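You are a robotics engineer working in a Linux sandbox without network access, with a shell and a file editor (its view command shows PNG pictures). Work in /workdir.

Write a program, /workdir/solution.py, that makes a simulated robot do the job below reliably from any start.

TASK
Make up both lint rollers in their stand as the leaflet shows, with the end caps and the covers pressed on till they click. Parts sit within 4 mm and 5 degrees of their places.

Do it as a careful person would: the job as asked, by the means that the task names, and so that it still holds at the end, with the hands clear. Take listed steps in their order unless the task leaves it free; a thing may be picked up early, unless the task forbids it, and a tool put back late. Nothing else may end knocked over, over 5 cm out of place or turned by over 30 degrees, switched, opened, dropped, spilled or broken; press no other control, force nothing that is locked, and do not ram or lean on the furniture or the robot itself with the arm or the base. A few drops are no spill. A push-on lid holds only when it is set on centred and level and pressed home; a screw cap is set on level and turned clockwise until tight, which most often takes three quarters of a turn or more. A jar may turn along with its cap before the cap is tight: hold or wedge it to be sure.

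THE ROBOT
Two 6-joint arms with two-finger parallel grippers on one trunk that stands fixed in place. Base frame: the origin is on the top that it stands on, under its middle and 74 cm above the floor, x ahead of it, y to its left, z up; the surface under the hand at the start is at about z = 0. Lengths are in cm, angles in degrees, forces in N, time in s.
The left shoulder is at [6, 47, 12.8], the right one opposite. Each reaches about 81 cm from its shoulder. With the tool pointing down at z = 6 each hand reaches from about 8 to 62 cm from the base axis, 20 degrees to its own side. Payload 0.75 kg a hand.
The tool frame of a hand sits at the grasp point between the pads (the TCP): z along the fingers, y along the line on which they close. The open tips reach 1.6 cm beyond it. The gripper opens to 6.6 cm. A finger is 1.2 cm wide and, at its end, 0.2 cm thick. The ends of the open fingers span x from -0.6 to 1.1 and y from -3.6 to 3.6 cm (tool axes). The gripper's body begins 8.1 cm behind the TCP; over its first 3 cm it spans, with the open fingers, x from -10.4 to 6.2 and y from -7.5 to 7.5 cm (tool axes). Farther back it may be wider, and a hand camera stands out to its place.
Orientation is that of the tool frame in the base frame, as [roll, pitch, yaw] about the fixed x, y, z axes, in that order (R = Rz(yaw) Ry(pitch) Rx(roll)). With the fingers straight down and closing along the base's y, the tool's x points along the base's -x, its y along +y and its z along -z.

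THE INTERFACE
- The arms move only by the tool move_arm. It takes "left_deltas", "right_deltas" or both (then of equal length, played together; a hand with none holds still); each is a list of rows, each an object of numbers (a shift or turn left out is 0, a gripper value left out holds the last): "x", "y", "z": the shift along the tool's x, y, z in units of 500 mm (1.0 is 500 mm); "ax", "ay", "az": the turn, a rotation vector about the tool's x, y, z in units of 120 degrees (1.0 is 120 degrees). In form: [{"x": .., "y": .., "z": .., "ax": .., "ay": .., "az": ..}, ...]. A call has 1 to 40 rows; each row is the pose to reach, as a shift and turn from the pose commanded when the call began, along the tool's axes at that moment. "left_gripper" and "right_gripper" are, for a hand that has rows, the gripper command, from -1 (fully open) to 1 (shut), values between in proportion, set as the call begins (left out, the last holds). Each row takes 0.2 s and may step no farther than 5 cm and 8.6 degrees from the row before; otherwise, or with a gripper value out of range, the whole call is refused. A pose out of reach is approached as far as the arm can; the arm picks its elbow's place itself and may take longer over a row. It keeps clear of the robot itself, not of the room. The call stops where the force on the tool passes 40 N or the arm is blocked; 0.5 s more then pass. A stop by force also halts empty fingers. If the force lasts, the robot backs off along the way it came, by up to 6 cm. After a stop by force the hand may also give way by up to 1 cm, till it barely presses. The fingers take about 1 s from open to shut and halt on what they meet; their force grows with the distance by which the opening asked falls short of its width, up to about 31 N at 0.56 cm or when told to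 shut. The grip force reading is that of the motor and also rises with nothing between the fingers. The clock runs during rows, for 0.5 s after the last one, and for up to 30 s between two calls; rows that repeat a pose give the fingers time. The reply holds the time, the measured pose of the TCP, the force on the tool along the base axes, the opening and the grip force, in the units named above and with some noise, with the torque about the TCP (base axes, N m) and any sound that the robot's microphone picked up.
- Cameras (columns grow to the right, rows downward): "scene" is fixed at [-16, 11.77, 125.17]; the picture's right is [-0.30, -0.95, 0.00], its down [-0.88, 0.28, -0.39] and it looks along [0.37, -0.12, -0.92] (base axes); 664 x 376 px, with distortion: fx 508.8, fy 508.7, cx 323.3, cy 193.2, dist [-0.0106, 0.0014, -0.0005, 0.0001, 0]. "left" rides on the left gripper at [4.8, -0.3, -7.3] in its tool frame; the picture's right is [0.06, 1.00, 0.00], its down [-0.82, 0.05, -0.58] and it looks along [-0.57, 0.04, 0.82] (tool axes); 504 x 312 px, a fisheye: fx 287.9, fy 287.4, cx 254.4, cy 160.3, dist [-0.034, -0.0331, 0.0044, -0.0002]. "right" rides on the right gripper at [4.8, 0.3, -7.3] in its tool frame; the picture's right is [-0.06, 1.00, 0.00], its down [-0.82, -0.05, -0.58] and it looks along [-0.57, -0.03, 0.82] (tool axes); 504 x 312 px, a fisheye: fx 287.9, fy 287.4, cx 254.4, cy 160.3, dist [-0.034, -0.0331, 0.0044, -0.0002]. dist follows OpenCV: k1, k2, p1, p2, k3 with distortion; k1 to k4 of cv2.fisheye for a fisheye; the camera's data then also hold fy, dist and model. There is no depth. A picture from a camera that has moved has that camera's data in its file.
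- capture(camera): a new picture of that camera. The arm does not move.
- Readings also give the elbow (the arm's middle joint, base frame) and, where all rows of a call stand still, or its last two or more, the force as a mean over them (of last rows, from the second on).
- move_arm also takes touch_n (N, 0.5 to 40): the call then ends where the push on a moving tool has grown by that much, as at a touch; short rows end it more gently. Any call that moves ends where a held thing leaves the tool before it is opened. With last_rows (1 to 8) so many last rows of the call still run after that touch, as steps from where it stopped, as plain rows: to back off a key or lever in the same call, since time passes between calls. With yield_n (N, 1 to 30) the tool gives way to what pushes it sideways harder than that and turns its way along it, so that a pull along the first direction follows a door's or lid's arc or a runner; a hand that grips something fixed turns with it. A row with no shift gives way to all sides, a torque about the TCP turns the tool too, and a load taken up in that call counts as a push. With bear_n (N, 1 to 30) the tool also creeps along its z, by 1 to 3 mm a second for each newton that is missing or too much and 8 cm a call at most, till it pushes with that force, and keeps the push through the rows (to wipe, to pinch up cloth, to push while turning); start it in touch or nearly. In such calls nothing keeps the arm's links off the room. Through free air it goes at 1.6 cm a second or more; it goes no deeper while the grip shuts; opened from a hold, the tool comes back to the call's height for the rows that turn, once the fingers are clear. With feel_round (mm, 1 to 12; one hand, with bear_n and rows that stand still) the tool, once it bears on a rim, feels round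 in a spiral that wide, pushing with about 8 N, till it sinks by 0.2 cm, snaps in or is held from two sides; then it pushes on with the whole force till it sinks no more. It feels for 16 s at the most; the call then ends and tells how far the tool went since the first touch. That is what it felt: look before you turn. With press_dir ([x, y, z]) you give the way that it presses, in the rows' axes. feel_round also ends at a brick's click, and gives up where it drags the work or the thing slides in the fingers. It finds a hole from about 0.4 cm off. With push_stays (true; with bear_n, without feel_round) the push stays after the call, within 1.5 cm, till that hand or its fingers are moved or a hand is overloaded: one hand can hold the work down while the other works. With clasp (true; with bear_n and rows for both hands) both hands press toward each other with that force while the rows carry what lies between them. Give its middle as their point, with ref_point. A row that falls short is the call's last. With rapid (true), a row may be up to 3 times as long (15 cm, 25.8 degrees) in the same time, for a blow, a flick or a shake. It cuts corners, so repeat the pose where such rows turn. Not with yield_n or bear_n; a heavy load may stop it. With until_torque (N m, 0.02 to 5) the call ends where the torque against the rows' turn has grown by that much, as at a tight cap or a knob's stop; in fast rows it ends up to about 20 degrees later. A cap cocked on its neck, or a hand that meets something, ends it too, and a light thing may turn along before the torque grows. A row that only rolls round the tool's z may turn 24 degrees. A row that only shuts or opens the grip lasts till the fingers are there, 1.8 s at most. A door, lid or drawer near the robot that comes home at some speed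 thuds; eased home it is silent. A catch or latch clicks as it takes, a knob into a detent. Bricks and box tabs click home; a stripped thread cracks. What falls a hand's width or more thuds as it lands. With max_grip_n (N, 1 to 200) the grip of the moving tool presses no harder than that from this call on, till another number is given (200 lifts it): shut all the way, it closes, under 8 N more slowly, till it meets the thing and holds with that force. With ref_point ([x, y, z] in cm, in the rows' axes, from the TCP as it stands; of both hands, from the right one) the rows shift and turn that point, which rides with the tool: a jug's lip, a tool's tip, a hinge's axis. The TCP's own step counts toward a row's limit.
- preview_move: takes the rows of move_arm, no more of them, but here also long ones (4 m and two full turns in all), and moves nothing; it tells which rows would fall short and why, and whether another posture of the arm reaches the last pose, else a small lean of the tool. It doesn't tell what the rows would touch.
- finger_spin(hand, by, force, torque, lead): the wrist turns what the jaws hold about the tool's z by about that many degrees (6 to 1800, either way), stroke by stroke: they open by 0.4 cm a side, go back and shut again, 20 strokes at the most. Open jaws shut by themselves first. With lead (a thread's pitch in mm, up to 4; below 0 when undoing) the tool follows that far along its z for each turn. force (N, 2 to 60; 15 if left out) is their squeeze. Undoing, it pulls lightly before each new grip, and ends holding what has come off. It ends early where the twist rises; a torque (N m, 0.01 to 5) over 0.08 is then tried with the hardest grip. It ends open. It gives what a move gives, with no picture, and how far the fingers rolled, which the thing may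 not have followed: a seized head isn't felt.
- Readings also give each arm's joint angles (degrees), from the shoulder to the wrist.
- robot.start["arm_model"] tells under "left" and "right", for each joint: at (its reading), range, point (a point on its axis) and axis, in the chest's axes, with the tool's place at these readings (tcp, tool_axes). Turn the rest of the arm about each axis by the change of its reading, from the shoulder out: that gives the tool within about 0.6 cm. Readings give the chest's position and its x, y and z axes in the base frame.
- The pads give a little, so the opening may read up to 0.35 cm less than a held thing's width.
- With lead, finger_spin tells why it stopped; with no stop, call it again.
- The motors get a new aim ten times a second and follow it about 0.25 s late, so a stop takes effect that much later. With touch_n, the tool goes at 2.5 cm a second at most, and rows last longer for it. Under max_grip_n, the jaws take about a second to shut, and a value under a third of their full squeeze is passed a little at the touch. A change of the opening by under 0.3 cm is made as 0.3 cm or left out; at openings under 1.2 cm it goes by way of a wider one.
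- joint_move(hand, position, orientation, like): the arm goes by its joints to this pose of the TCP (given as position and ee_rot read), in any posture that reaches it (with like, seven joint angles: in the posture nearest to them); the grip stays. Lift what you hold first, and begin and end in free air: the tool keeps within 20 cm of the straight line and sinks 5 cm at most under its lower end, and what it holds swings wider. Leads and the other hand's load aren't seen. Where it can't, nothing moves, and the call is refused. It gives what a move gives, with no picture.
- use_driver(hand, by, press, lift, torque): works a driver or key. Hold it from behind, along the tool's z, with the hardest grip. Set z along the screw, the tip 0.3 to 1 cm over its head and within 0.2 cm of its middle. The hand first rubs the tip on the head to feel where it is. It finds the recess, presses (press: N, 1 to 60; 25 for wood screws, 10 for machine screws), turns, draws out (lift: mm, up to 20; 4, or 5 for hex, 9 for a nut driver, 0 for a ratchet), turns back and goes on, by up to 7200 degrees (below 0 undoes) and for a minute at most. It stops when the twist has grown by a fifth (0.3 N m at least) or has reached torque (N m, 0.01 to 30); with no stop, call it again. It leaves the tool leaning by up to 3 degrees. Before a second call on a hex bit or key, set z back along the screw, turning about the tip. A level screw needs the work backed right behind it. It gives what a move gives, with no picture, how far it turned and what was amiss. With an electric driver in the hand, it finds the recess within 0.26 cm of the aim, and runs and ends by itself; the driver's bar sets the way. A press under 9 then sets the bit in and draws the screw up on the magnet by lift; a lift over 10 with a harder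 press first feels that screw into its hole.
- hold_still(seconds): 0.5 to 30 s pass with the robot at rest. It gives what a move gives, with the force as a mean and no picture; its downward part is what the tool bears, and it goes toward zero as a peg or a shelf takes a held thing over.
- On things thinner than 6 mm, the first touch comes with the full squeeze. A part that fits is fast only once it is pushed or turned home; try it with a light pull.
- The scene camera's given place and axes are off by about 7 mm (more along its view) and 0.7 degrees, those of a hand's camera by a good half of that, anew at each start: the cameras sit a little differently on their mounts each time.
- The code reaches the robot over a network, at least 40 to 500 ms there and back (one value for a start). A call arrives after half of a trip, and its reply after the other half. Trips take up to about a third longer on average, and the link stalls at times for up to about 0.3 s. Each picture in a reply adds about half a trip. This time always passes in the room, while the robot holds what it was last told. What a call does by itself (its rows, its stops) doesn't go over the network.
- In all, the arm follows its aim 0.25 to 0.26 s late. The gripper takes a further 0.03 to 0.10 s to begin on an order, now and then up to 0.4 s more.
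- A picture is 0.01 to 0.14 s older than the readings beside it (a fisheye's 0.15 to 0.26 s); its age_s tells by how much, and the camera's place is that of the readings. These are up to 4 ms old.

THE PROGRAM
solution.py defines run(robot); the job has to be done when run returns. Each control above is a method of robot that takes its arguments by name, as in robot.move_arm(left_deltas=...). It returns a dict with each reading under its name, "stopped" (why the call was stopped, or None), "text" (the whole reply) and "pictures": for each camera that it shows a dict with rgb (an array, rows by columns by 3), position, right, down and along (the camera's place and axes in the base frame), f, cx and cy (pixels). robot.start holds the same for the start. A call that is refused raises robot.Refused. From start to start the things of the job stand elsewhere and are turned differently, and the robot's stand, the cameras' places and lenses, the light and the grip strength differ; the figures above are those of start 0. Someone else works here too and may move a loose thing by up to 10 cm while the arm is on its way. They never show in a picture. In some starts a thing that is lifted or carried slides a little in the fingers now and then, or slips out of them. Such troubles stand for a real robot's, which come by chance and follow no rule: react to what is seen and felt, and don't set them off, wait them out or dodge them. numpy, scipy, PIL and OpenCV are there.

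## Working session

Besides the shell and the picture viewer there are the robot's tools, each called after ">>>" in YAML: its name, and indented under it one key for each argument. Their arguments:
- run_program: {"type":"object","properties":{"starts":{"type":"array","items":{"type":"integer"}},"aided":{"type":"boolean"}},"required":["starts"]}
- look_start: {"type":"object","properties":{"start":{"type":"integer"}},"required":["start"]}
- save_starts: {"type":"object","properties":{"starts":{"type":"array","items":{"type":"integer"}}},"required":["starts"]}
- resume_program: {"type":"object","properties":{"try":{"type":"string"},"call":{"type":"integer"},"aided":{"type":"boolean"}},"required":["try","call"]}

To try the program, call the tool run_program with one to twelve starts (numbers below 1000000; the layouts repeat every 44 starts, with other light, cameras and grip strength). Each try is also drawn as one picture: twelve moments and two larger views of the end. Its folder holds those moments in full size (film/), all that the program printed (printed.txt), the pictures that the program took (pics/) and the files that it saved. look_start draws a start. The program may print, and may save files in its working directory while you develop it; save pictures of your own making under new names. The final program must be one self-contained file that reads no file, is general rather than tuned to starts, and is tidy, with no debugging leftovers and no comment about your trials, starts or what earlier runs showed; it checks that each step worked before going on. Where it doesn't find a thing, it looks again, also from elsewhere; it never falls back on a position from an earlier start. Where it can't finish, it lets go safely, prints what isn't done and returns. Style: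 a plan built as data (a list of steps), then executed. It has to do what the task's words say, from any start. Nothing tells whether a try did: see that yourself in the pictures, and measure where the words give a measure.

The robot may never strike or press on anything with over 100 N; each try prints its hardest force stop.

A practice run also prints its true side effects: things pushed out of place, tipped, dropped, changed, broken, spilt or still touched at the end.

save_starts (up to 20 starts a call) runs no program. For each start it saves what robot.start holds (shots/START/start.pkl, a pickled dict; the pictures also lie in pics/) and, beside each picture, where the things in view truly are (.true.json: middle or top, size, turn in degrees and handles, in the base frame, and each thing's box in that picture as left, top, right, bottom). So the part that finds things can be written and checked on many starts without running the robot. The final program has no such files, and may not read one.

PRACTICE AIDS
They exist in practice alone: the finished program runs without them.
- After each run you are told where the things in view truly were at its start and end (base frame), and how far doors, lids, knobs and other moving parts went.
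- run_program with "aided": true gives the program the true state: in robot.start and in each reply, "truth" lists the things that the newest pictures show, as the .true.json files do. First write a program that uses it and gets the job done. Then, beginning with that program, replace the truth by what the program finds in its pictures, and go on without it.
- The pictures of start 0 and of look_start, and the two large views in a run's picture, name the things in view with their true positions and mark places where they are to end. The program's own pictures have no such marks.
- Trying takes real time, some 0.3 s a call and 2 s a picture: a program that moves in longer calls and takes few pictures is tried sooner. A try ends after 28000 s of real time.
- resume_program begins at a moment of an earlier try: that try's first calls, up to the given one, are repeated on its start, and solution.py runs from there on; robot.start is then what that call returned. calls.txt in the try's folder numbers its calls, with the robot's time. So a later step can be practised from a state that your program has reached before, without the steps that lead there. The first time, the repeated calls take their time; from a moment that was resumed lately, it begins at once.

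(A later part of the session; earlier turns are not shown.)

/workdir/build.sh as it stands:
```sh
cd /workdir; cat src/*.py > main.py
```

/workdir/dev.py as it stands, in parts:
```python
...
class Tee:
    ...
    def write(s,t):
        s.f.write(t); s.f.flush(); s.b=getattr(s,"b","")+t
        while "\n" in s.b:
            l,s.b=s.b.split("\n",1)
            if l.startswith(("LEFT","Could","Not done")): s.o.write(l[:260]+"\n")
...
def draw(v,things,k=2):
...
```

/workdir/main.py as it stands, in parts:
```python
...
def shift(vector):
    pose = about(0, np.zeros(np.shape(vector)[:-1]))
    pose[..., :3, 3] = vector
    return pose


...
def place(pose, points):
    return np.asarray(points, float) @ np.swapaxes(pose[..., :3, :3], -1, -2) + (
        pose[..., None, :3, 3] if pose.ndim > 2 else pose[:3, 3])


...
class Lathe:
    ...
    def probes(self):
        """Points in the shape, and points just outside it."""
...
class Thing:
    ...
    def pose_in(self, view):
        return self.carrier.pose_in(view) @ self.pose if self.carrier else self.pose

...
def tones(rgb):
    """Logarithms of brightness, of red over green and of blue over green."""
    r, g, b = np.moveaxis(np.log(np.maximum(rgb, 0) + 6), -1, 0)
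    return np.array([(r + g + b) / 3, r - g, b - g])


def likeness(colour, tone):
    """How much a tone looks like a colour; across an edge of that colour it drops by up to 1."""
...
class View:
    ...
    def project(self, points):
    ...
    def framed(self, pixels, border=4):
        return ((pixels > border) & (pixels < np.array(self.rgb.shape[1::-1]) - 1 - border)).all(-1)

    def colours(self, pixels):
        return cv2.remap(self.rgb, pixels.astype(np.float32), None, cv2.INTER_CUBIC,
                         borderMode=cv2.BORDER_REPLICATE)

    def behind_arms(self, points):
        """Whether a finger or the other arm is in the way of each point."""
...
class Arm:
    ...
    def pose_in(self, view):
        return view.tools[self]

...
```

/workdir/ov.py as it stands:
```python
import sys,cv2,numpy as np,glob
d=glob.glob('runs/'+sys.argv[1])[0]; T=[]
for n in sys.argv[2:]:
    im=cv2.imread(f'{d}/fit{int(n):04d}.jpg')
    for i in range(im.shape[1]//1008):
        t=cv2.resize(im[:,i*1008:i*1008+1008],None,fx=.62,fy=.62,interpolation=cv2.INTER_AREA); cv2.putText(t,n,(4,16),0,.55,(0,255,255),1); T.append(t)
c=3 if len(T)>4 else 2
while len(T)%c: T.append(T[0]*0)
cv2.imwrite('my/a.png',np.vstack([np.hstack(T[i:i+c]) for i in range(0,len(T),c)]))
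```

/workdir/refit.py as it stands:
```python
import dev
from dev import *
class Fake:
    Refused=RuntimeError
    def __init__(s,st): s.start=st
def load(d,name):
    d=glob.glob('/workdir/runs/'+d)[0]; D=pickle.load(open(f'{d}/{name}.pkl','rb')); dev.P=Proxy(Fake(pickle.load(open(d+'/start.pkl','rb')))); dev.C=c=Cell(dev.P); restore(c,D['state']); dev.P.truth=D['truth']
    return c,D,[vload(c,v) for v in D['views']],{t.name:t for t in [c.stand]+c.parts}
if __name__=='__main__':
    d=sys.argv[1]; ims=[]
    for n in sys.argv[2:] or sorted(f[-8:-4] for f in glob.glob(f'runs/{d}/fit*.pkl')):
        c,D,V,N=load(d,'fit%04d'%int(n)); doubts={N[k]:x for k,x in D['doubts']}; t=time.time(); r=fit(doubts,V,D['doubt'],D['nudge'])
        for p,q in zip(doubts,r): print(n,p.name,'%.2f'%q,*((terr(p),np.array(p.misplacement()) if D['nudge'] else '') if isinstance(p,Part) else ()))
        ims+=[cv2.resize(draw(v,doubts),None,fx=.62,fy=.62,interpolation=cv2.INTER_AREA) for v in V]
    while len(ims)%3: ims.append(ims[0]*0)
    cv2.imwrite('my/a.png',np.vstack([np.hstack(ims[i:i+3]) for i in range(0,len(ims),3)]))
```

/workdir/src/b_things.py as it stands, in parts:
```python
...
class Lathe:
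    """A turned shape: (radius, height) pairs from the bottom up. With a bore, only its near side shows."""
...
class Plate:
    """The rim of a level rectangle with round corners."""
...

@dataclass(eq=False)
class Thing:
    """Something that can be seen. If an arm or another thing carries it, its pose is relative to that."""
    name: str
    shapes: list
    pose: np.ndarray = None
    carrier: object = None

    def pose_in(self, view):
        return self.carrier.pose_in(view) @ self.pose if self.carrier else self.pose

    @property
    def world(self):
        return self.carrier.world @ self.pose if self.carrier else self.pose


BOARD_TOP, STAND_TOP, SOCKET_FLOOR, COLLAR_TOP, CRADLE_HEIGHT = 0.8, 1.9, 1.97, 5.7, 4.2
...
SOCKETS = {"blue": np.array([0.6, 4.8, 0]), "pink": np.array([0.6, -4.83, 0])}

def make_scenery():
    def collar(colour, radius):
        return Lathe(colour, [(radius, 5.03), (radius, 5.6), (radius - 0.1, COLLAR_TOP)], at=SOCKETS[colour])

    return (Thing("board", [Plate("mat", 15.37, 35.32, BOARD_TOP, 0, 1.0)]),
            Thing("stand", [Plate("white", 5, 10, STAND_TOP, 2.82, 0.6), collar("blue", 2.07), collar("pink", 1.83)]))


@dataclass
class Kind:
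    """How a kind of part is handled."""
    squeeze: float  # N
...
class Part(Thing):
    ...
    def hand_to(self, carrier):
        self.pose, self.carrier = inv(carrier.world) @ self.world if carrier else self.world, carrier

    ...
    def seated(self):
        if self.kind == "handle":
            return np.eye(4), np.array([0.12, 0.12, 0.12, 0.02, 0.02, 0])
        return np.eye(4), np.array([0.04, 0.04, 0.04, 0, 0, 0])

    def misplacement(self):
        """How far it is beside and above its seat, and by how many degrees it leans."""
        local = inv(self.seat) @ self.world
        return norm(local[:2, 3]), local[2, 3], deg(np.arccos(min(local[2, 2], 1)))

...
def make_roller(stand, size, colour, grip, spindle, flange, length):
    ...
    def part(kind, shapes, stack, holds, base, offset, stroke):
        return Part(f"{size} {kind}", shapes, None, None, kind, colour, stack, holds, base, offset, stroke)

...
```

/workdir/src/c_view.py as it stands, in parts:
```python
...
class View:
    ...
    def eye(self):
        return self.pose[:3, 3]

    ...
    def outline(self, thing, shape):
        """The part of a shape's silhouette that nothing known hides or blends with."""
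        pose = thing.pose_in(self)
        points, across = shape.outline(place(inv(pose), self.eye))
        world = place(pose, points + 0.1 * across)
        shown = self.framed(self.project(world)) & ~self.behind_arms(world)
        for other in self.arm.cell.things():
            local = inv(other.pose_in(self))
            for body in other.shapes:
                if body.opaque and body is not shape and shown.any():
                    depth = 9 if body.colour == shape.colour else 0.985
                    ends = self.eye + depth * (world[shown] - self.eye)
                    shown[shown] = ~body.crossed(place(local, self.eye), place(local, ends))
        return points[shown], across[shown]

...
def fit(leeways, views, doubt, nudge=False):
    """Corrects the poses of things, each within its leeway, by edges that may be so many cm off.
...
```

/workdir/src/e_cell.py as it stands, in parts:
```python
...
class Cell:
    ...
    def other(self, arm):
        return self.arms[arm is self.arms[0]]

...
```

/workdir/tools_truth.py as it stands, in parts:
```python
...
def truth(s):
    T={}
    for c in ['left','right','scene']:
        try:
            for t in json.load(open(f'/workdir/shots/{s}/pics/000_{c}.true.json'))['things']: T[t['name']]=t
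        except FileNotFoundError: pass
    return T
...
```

```bash
cd /workdir; grep -n "refused\|TEXT\|inhand" runs/018_start15/log.txt | cut -c1-220; sed -n '/== .*set the large cover/,/== .*press the large cover/p' runs/018_start15/log.txt | cut -c1-170 | grep -v "^  #[0-9]* fit large \(roll\|cap\)" | head -90
```

```text
21:  #153 inhand large handle shift [-0.27 -0.   -0.22] turn [ 0.02  0.48 -0.06]
51:  #212 inhand small handle shift [ 0.15 -0.04 -0.44] turn [0.08 0.44 0.28]
80:  #268 inhand large roll shift [ 0.02 -0.01 -0.5 ] turn [ 0.32 -0.37 -0.18]
118:  #329 inhand small roll shift [ 0.07  0.02 -0.03] turn [0.1  0.45 0.36]
157:  #393 inhand large cap shift [ 0.27  0.03 -0.04] turn [-0.01 -0.51  0.  ]
183:  #425 move_arm TEXT ['heard: snap']
202:  #468 inhand small cap shift [ 0.02 -0.02 -0.06] turn [ 0.79 -0.72 -0.37]
226:  #497 move_arm TEXT ['heard: snap']
242:  #540 inhand large cover shift [ 0.39 -0.08 -0.55] turn [0.2  1.2  0.34]
272:  #581 inhand large cover shift [ 0.05 -0.02 -0.  ] turn [ 0.47 -0.37  0.81]
316:  #639 move_arm TEXT ['heard: snap']
335:  #682 inhand small cover shift [0.07 0.11 0.03] turn [ 0.31 -1.18  1.16]
377:  #731 move_arm TEXT ['heard: snap']
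== #508 t=695 begin set the large cover in its place
  grasp right h 9.4 pitch 30 cam over tool z [ 0.15  0.51 -0.85] open 5.9 0.2 s
  #516 fit large cover 0.37 moved 0.68 cm 1.8 deg true [45.3, -17.7, 2.6] tilt 90 (#516) err [ 0.13  0.53 -0.14] mis 
  #517 slide reach [ 0.78  2.44 -2.95] left [-0.03  0.1   0.06] 0.2 deg F [-7.7 -4.  -0.2] w 5.9
  #519 fit large cover 0.38 moved 0.31 cm 1.5 deg true [45.3, -17.7, 2.6] tilt 90 (#519) err [-0.07  0.35  0.01] mis 
  #520 slide creep [-0.08  0.49 -0.78] left [-0.09  0.04 -0.19] 0.6 deg F [2.8 0.5 4.1] w 5.9
  #521 slide creep [-0.02  0.44 -0.8 ] left [ 0.04 -0.02  0.03] 0.2 deg F [2.3 0.2 3.8] w 5.9
  #522 slide creep [ 0.1   0.44 -0.78] left [0.14 0.09 0.07] 0.5 deg F [-8.2 -4.2  2.1] w 5.9
  #523 slide creep [ 0.17  0.38 -0.51] left [-0.03 -0.01  0.05] 0.2 deg F [-10.4  -4.9   3.1] w 5.88
  #525 slide take [0. 0. 7.] left [ 0.27 -0.1   0.34] 0.4 deg F [-0.6  0.8 -6.5] w 5.19
  #540 inhand large cover shift [ 0.39 -0.08 -0.55] turn [0.2  1.2  0.34]
  #540 fit large cover 0.56 moved 0.11 cm 0.8 deg true [25.0, 3.8, 33.5] tilt 1 (#540) err [ 0.09 -0.18  0.05] mis [ 0.11 16.09  0.8 ]
  #540 fit large handle 0.31 moved 0.05 cm 0.3 deg true [25.1, 3.8, 12.3] tilt 0 (#540) err [ 0.   -0.05 -0.  ] mis [0.06 0.03 0.31]
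  #541 slide reach [ 0.13  0.1  -2.46] left [-0.09  0.01  0.29] 0.3 deg F [3.7 7.3 3.7] w 5.19
  #542 slide creep [-0.06  0.01 -0.4 ] left [-0.03  0.07 -0.1 ] 0.0 deg F [8.  9.4 3.8] w 5.19
  #543 slide creep [-0.04  0.05 -0.4 ] left [ 0.11  0.08 -0.11] 0.1 deg F [ 8.3 10.2  3.8] w 5.19
  #544 slide creep [ 0.05  0.07 -0.4 ] left [ 0.07 -0.01  0.07] 0.1 deg F [3.8 3.4 4.1] w 5.19
  #545 slide creep [ 0.06  0.02 -0.4 ] left [ 0.07  0.03 -0.09] 0.2 deg F [1.  1.2 3.7] w 5.19
  #546 slide creep [ 0.06  0.03 -0.4 ] left [ 0.1  -0.06  0.01] 0.3 deg F [1.7 1.5 4.9] w 5.19
  #547 slide creep [ 0.09 -0.02 -0.4 ] left [-0.07  0.05  0.1 ] 0.2 deg F [2.3 2.8 5. ] w 5.19
  #548 slide creep [-0.01  0.02 -0.4 ] left [-0.14  0.02 -0.  ] 0.2 deg F [2.3 4.1 3.6] w 5.19
  #549 slide creep [-0.09  0.02 -0.4 ] left [-0.1   0.01 -0.  ] 0.3 deg F [3.3 3.  4.5] w 5.19
  #550 slide creep [-0.1   0.02 -0.4 ] left [ 0.04 -0.    0.31] 0.2 deg F [3.9 4.  4. ] w 5.19
  #551 slide creep [-0.02  0.01 -0.4 ] left [-0.05 -0.03 -0.09] 0.3 deg F [3.3 2.5 4.1] w 5.19
  #552 slide creep [-0.03 -0.02 -0.3 ] left [ 0.11  0.02 -0.14] 0.2 deg F [-1.4 -0.6  1.5] w 5.19
  #553 slide creep [ 0.05  0.   -0.14] left [ 0.05 -0.01 -0.07] 0.2 deg F [-2.6 -1.   1.4] w 5.19
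  #554 slide creep [ 0.05  0.   -1.  ] left [ 0.01 -0.21 -0.26] 0.4 deg F [1.2 1.7 4.8] w 5.19
  #555 slide creep [ 0.02 -0.12 -1.  ] left [-0.05  0.09  0.51] 0.1 deg F [1.9 5.1 4.1] w 5.19
  #556 slide creep [-0.03  0.01 -1.  ] left [-0.14  0.04 -0.4 ] 0.4 deg F [1.8 1.3 3.3] w 5.19
  #557 slide creep [-0.1   0.03 -1.  ] left [0.05 0.09 0.06] 0.4 deg F [2.3 1.  3.5] w 5.19
  #558 slide creep [-0.01  0.07 -1.  ] left [ 0.06 -0.05 -0.08] 0.4 deg F [1.5 1.4 4.3] w 5.19
  #559 slide creep [ 0.03 -0.   -1.  ] left [ 0.01 -0.11 -0.  ] 0.3 deg F [1.6 0.8 4.4] w 5.19
  #560 slide creep [ 0.01 -0.06 -1.  ] left [-0.    0.12 -0.  ] 0.3 deg F [0.5 1.  4.2] w 5.19
  #561 slide creep [-0.    0.05 -1.  ] left [0.   0.01 0.05] 0.2 deg F [2.  1.1 3.8] w 5.19
  #562 slide creep [-0.    0.03 -1.  ] left [ 0.02 -0.11 -0.42] 0.6 deg F [2.4 1.8 7.1] w 5.19
  #563 slide close_work [ 0.   0.  13.3] left [-0.05  0.11  0.71] 0.9 deg F [-4.6 -4.9 -7.3] w 5.19
Could not set the large cover in its place: the large cover did not go on.
== #564 t=776 begin set the large cover in its place
  #581 inhand large cover shift [ 0.05 -0.02 -0.  ] turn [ 0.47 -0.37  0.81]
  #581 fit large cover 0.47 moved 0.10 cm 0.8 deg true [25.1, 3.9, 32.9] tilt 1 (#581) err [ 0.06 -0.28  0.08] mis [ 0.15 15.54  0.88]
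  #581 fit large handle 0.53 moved 0.16 cm 0.2 deg true [25.1, 3.8, 12.3] tilt 0 (#581) err [ 0.04 -0.16 -0.03] mis [ 0.17 -0.    0.21]
  #582 slide reach [ 0.06  0.01 -1.93] left [ 0.03 -0.08  0.03] 0.2 deg F [ 7.1 10.8  3.7] w 5.19
  #583 slide creep [ 0.02 -0.05 -0.4 ] left [0.01 0.01 0.02] 0.5 deg F [ 6.8 10.6  4.4] w 5.19
  #584 slide creep [ 0.01 -0.01 -0.4 ] left [-0.17  0.01 -0.02] 0.5 deg F [ 7.9 10.4  3.4] w 5.19
  #585 slide creep [-0.1  0.  -0.4] left [ 0.01  0.09 -0.04] 0.2 deg F [3.5 5.8 0.6] w 5.19
  #586 slide creep [-0.04  0.06 -0.4 ] left [ 0.05  0.02 -0.04] 0.4 deg F [5.1 6.5 4.4] w 5.19
  #587 slide creep [ 0.02  0.03 -0.4 ] left [0.11 0.1  0.06] 0.2 deg F [1.7 2.1 3.7] w 5.19
  #588 slide creep [ 0.07  0.07 -0.4 ] left [-0.1  -0.05 -0.  ] 0.3 deg F [1.7 1.2 4.8] w 5.19
  #589 slide creep [-0.03  0.   -0.4 ] left [-0.08 -0.01  0.03] 0.3 deg F [2.5 0.5 4.4] w 5.19
  #590 slide creep [-0.06 -0.01 -0.4 ] left [ 0.04 -0.04 -0.01] 0.2 deg F [2.4 0.5 3.4] w 5.19
  #591 slide creep [-0.   -0.03 -0.4 ] left [ 0.09 -0.02  0.22] 0.2 deg F [4.  3.1 3.5] w 5.19
  #592 slide creep [ 0.05 -0.02 -0.4 ] left [ 0.08 -0.07 -0.13] 0.5 deg F [1.4 1.8 4.5] w 5.19
  #593 slide creep [ 0.07 -0.05 -0.4 ] left [ 0.03 -0.03  0.03] 0.1 deg F [0.4 2.4 4.9] w 5.19
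  #594 slide creep [ 0.04 -0.04 -0.15] left [-0.03  0.01  0.01] 0.2 deg F [1.4 3.5 3.4] w 5.19
  #595 slide creep [-0.   -0.01 -1.  ] left [-0.09  0.06 -0.21] 0.1 deg F [1.3 2.  4.7] w 5.19
  #596 slide creep [-0.06  0.03 -1.  ] left [-0.12  0.08  0.07] 0.4 deg F [1.2 0.5 4.8] w 5.19
  #597 slide creep [-0.1   0.06 -1.  ] left [ 0.07 -0.07  0.1 ] 0.3 deg F [1.9 1.6 3.6] w 5.19
  #598 slide creep [ 0.   -0.02 -1.  ] left [ 0.11  0.01 -0.05] 0.2 deg F [1.2 1.4 4.6] w 5.19
  #599 slide creep [ 0.06  0.   -1.  ] left [-0.   -0.01  0.03] 0.2 deg F [1.9 1.4 2.5] w 5.19
  #600 slide creep [ 0.02 -0.01 -1.  ] left [ 0.02 -0.02 -0.03] 0.1 deg F [0.9 2.1 4.4] w 5.19
  #601 slide creep [ 0.02 -0.01 -1.  ] left [-0.03 -0.05 -0.17] 0.1 deg F [2.2 1.  3.3] w 5.19
  #602 slide creep [-0.01 -0.04 -1.  ] left [-0.03 -0.04  0.03] 0.1 deg F [1.5 1.1 3.8] w 5.19
  #603 slide creep [-0.03 -0.04 -1.  ] left [ 0.06  0.06 -0.  ] 0.0 deg F [1.3 1.9 4.5] w 5.19
  #605 slide let_go [ 1.09 -5.99  3.45] left [ 0.1   0.01 -0.05] 0.4 deg F [ 6.4  9.2 -0.4] w 6.57
  #612 fit large cover 0.19 moved 0.16 cm 6.0 deg true [25.1, 3.8, 17.5] tilt 0 (#612) err [ 0.04 -0.1   0.07] mis [0.69 0.17 6.  ]
  #612 fit large handle 0.34 moved 0.11 cm 0.2 deg true [25.1, 3.8, 12.3] tilt 0 (#612) err [ 0.06 -0.09 -0.04] mis [ 0.14 -0.01  0.23]
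  #623 fit large cover 0.31 moved 0.57 cm 3.0 deg true [25.1, 3.8, 17.5] tilt 0 (#623) err [-0.09 -0.04 -0.62] mis [ 0.24 -0.58  2.94]
  #623 fit large handle 0.41 moved 0.11 cm 0.1 deg true [25.1, 3.8, 12.3] tilt 0 (#623) err [ 0.03 -0.11 -0.  ] mis [0.12 0.03 0.07]
== #623 t=853 begin press the large cover on till it clicks
```

```bash
cd /workdir && grep "fit .* cover" runs/018_start15/log.txt | cut -c1-150; python3 ov.py 018_start15 540 612 623
```

```text
  #516 fit large cover 0.37 moved 0.68 cm 1.8 deg true [45.3, -17.7, 2.6] tilt 90 (#516) err [ 0.13  0.53 -0.14] mis 
  #519 fit large cover 0.38 moved 0.31 cm 1.5 deg true [45.3, -17.7, 2.6] tilt 90 (#519) err [-0.07  0.35  0.01] mis 
  #540 fit large cover 0.56 moved 0.11 cm 0.8 deg true [25.0, 3.8, 33.5] tilt 1 (#540) err [ 0.09 -0.18  0.05] mis [ 0.11 16.09  0.8 ]
  #581 fit large cover 0.47 moved 0.10 cm 0.8 deg true [25.1, 3.9, 32.9] tilt 1 (#581) err [ 0.06 -0.28  0.08] mis [ 0.15 15.54  0.88]
  #612 fit large cover 0.19 moved 0.16 cm 6.0 deg true [25.1, 3.8, 17.5] tilt 0 (#612) err [ 0.04 -0.1   0.07] mis [0.69 0.17 6.  ]
  #623 fit large cover 0.31 moved 0.57 cm 3.0 deg true [25.1, 3.8, 17.5] tilt 0 (#623) err [-0.09 -0.04 -0.62] mis [ 0.24 -0.58  2.94]
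  #648 fit large cover 0.47 moved 0.41 cm 1.1 deg true [25.1, 3.8, 17.4] tilt 0 (#648) err [ 0.03  0.03 -0.36] mis [ 0.06 -0.41  1.1 ]
  #657 fit small cover 0.46 moved 0.12 cm 0.7 deg true [36.3, -33.3, 2.9] tilt 90 (#657) err [ 0.07 -0.01  0.14] mis 
  #660 fit small cover 0.42 moved 0.09 cm 0.4 deg true [36.3, -33.3, 2.9] tilt 90 (#660) err [ 0.08 -0.06  0.22] mis 
  #682 fit small cover 0.54 moved 0.04 cm 0.4 deg true [25.2, -5.8, 29.6] tilt 2 (#682) err [-0.12 -0.1  -0.  ] mis [ 0.11 13.11  1.59]
  #713 fit small cover 0.52 moved 0.40 cm 1.8 deg true [25.1, -5.8, 16.5] tilt 0 (#713) err [ 0.    0.09 -0.45] mis [ 0.1  -0.39  2.68]
  #741 fit small cover 0.50 moved 0.11 cm 2.7 deg true [25.1, -5.8, 16.4] tilt 0 (#741) err [ 0.07 -0.03  0.13] mis [0.36 0.01 2.61]
```

View /workdir/my/a.png

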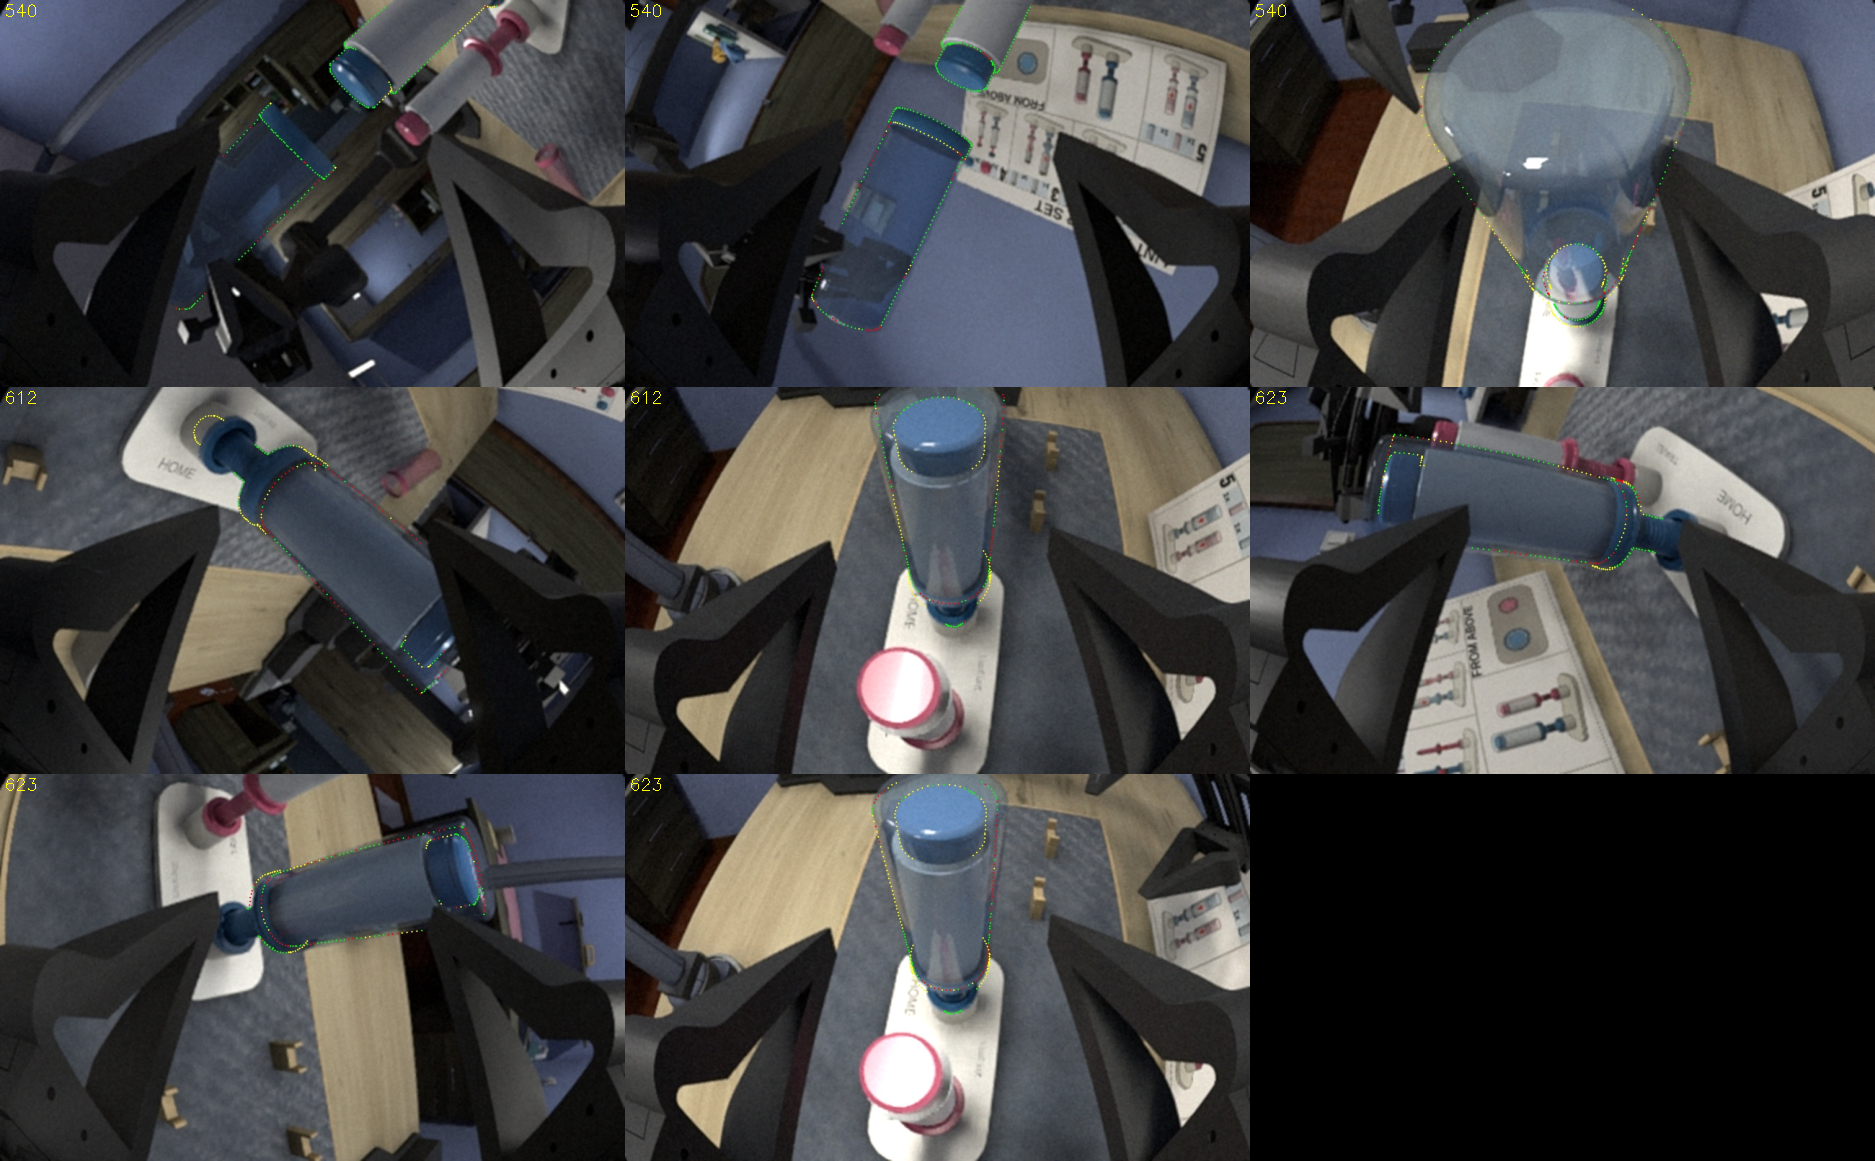

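```bash
cd /workdir && cat > ed.py <<'E'
import os; os.chdir('/workdir')
def _p(f): return f if os.path.exists(f) else 'src/'+f
def sub(f,a,b):
    f=_p(f); s=open(f).read(); assert s.count(a)==1,(f,a,s.count(a)); open(f,'w').write(s.replace(a,b))
def between(f,a,b,new):
    f=_p(f); s=open(f).read(); i=s.index(a); j=s.index(b,i) if b else len(s); open(f,'w').write(s[:i]+new+s[j:])
E
python3 - <<'E'
from ed import *
sub('b_things.py','''    carrier: object = None
''','''    carrier: object = None
    screens: tuple = ()  # shapes that only count for what they hide
''')
between('b_things.py','def make_scenery','@dataclass\nclass Kind','''def make_scenery():
    radii = {"blue": 2.07, "pink": 1.83}
    collars = [Lathe(colour, [(radius, 5.03), (radius, 5.6), (radius - 0.1, COLLAR_TOP)], at=SOCKETS[colour])
               for colour, radius in radii.items()]
    sockets = [Lathe("white", [(radius - 0.2, 0), (radius - 0.2, 5.03)], at=SOCKETS[colour])
               for colour, radius in radii.items()]
    return (Thing("board", [Plate("mat", 15.37, 35.32, BOARD_TOP, 0, 1.0)]),
            Thing("stand", [Plate("white", 5, 10, STAND_TOP, 2.82, 0.6)] + collars, screens=sockets))


''')
sub('b_things.py','shapes, None, None, kind,','shapes, None, None, (), kind,')
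sub('c_view.py','for body in other.shapes:','for body in (*other.shapes, *other.screens):')
E
sh build.sh; cat > t11.py <<'E'
from refit import *
import copy
def handle_top_err(c,h,truth):
    t=truth[h.name.split()[0]+' end cap']['centre']; s=truth['lint roller stand']['centre']
    cap=[p for p in c.parts if p.kind=='cap' and p.colour==h.colour][0]
    return (place(inv(c.stand.pose),place(cap.seat,.8*Z))+np.array(s)*[1,1,0]-t)[:2]
ims=[]
for d,n in [('018_start15',k) for k in (612,623,648,713,741)]+[('017_start0',k) for k in (612,637,712,741)]:
  out=[]
  for mode in range(3):
    c,D,V,N=load(d,'fit%04d'%n); cov=N[D['doubts'][0][0]]; h=cov.base; size=cov.name.split()[0]
    if not cov.carrier: cov.hand_to(h)
    L={}
    for k in ('cover','handle','cap','roll'):
        p=N[size+' '+k]; p.pose=shift(p.offset+(k=='cover')*0.3*Z); L[p]=p.seated()
    L[cov]=(np.eye(4),np.array([.04,.04,.5,0,0,0]))
    roll=N[size+' roll']
    if mode==0: del L[roll]
    if mode==1: roll.shapes=roll.shapes[:1]; roll.shapes[0].colour='clear '+cov.colour
    if mode==2: del L[roll]; cov.shapes=cov.shapes[:1]
    r=fit(L,V,.8,True)
    out.append('%s z%.2f top%s'%(np.array(r),cov.misplacement()[1],handle_top_err(c,h,D['truth'])))
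    if mode==0 and len(ims)<9: ims+=[cv2.resize(draw(v,L),None,fx=.62,fy=.62,interpolation=cv2.INTER_AREA) for v in V[:1]]
  print(n,' | '.join(out))
cv2.imwrite('my/a.png',np.vstack([np.hstack(ims[i:i+3]) for i in range(0,len(ims),3)]))
E
python3 t11.py
```

```text
612 [0.11 0.28 0.36] z0.03 top[ 0.08 -0.07] | [0.16 0.3  0.33 0.29] z-0.02 top[ 0.03 -0.04] | [0.   0.27 0.35] z0.30 top[ 0.04 -0.1 ]
623 [0.19 0.36 0.37] z-0.02 top[-0.01 -0.03] | [0.18 0.35 0.37 0.33] z0.00 top[-0.01 -0.1 ] | [0.04 0.36 0.37] z-0.00 top[ 0.03 -0.04]
648 [0.42 0.47 0.14] z-0.16 top[0.04 0.04] | [0.38 0.41 0.14 0.36] z-0.29 top[-0.02 -0.04] | [0.11 0.41 0.16] z-0.01 top[ 0.02 -0.05]
713 [0.5  0.76 0.67] z-0.40 top[-0.02  0.09] | [0.44 0.72 0.63 0.2 ] z-0.41 top[ 0.05 -0.01] | [0.38 0.76 0.67] z0.10 top[-0.05 -0.04]
741 [0.34 0.56 0.02] z0.02 top[-0.11 -0.16] | [0.39 0.58 0.   0.19] z0.06 top[-0.12 -0.23] | [0.27 0.59 0.  ] z0.02 top[ 0.12 -0.11]
612 [0.35 0.29 0.08] z-0.37 top[-0.32 -0.32] | [0.36 0.35 0.09 0.25] z-0.32 top[-0.65 -0.39] | [0.14 0.33 0.14] z0.16 top[-0.16 -0.54]
637 [0.55 0.48 0.  ] z-0.10 top[-0.06 -0.01] | [0.54 0.5  0.   0.03] z-0.13 top[-0.15 -0.05] | [0.17 0.52 0.  ] z0.10 top[ 0.07 -0.11]
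712 [0.48 0.83 0.59] z-0.34 top[-0.12 -0.  ] | [0.48 0.83 0.59 0.13] z-0.31 top[-0.17 -0.05] | [0.49 0.81 0.58] z0.10 top[-0.12 -0.07]
741 [0.32 0.57 0.28] z-0.14 top[-0.14 -0.  ] | [0.29 0.62 0.28 0.14] z-0.11 top[-0.12 -0.06] | [0.31 0.61 0.25] z-0.28 top[-0.11 -0.07]
```

```bash
cd /workdir && cat > t11.py <<'E'
from refit import *
import main as M
_c=M.contrast
def contrast(colour,i,o):
    if colour=='any':
        l,r,b=i-o; return np.minimum(2*np.sqrt(l*l+6*r*r+6*b*b),1.2)
    if colour=='lighter':
        l,r,b=i-o; return np.minimum(2*np.sqrt(np.maximum(l,0)**2+6*r*r+6*b*b),1.2)
    return _c(colour,i,o)
M.contrast=contrast
def handle_top_err(c,h,truth):
    t=truth[h.name.split()[0]+' end cap']['centre']; s=truth['lint roller stand']['centre']
    cap=[p for p in c.parts if p.kind=='cap' and p.colour==h.colour][0]
    return (place(inv(c.stand.pose),place(cap.seat,.8*Z))+np.array(s)*[1,1,0]-t)[:2]
def tint(p,V,shape=-1):
    s=p.shapes[shape]; out=[]
    for v in V:
        P_=place(p.pose_in(v),s.probes()[0]); u=v.project(P_); ok=v.framed(u)&~v.behind_arms(P_)
        out+=list(likeness(s.colour,tones(v.colours(u[None])[0]))[ok])
    return np.mean(out)
ims=[]
for d,n in [('018_start15',k) for k in (612,623,648,713,741)]+[('017_start0',k) for k in (612,637,712,741)]:
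  out=[]
  for mode in range(3):
    c,D,V,N=load(d,'fit%04d'%n); cov=N[D['doubts'][0][0]]; h=cov.base; size=cov.name.split()[0]
    if not cov.carrier: cov.hand_to(h)
    L={}
    for k in ('cover','handle','cap','roll'):
        p=N[size+' '+k]; p.pose=shift(p.offset); L[p]=p.seated()
    if mode==0: out.append('tint %.2f'%tint(cov,V))
    roll=N[size+' roll']; cap=N[size+' cap']
    cov.shapes=cov.shapes[:1]; roll.shapes=roll.shapes[:1]
    if mode==0: del L[roll]
    if mode==1: roll.shapes[0].colour=cap.shapes[0].colour='any'
    if mode==2: roll.shapes[0].colour='lighter'
    r=fit(L,V,.8,True)
    out.append('%s top%s'%(np.array(r),handle_top_err(c,h,D['truth'])))
    if mode==1 and (d,n) in (('017_start0',612),('018_start15',741)): ims+=[draw(v,L)[:,150:-150] for v in V]
  print(n,' | '.join(out))
for d,n in [('018_start15',k) for k in (434,508,468)]+[('017_start0',k) for k in (474,550,450,523)]:
    try: c,D,V,N=load(d,'fit%04d'%n)
    except FileNotFoundError: continue
    cov=N[D['doubts'][0][0].replace('cap','cover')]; cov.pose=cov.seat; print(n,'bare %.2f'%tint(cov,V))
cv2.imwrite('my/a.png',np.vstack([np.hstack(ims[i:i+2]) for i in range(0,len(ims),2)]))
E
python3 t11.py
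```

```text
612 tint 0.78 | [0.05 0.27 0.36] top[ 0.05 -0.11] | [0.02 0.3  0.71 0.79] top[ 0.01 -0.06] | [0.02 0.27 0.37 0.78] top[ 0.02 -0.07]
623 tint 0.75 | [0.06 0.36 0.36] top[ 0.03 -0.03] | [0.05 0.35 0.73 0.63] top[ 0.03 -0.05] | [0.05 0.34 0.37 0.67] top[ 0.04 -0.05]
648 tint 0.87 | [0.14 0.44 0.14] top[ 0.03 -0.05] | [0.11 0.43 0.75 0.72] top[-0.1   0.04] | [0.11 0.43 0.15 0.71] top[-0.1   0.05]
713 tint 0.68 | [0.39 0.75 0.7 ] top[-0.04 -0.04] | [0.4  0.75 0.69 0.78] top[0.   0.01] | [0.4  0.75 0.68 0.79] top[-0.02 -0.01]
741 tint 0.67 | [0.27 0.59 0.  ] top[ 0.15 -0.08] | [0.29 0.55 0.5  0.6 ] top[ 0.02 -0.07] | [0.27 0.56 0.   0.65] top[-0.01 -0.11]
612 tint 0.70 | [0.14 0.39 0.11] top[-0.1  -0.62] | [0.14 0.32 0.55 0.55] top[-0.14 -0.42] | [0.13 0.34 0.12 0.57] top[-0.15 -0.46]
637 tint 0.78 | [0.29 0.52 0.  ] top[ 0.22 -0.07] | [0.14 0.35 0.29 0.35] top[-0.47 -0.15] | [0.2  0.51 0.   0.48] top[-0.05 -0.08]
712 tint 0.64 | [0.54 0.82 0.58] top[-0.12 -0.07] | [0.52 0.8  0.67 0.83] top[-0.02 -0.01] | [0.54 0.81 0.58 0.85] top[-0.07 -0.04]
741 tint 0.74 | [0.28 0.6  0.26] top[-0.11 -0.07] | [0.31 0.62 0.6  0.65] top[-0.05 -0.04] | [0.29 0.63 0.32 0.68] top[-0.07 -0.05]
434 bare 0.47
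508 bare 0.32
468 bare 0.10
474 bare 0.43
550 bare 0.40
450 bare 0.24
523 bare 0.52
```

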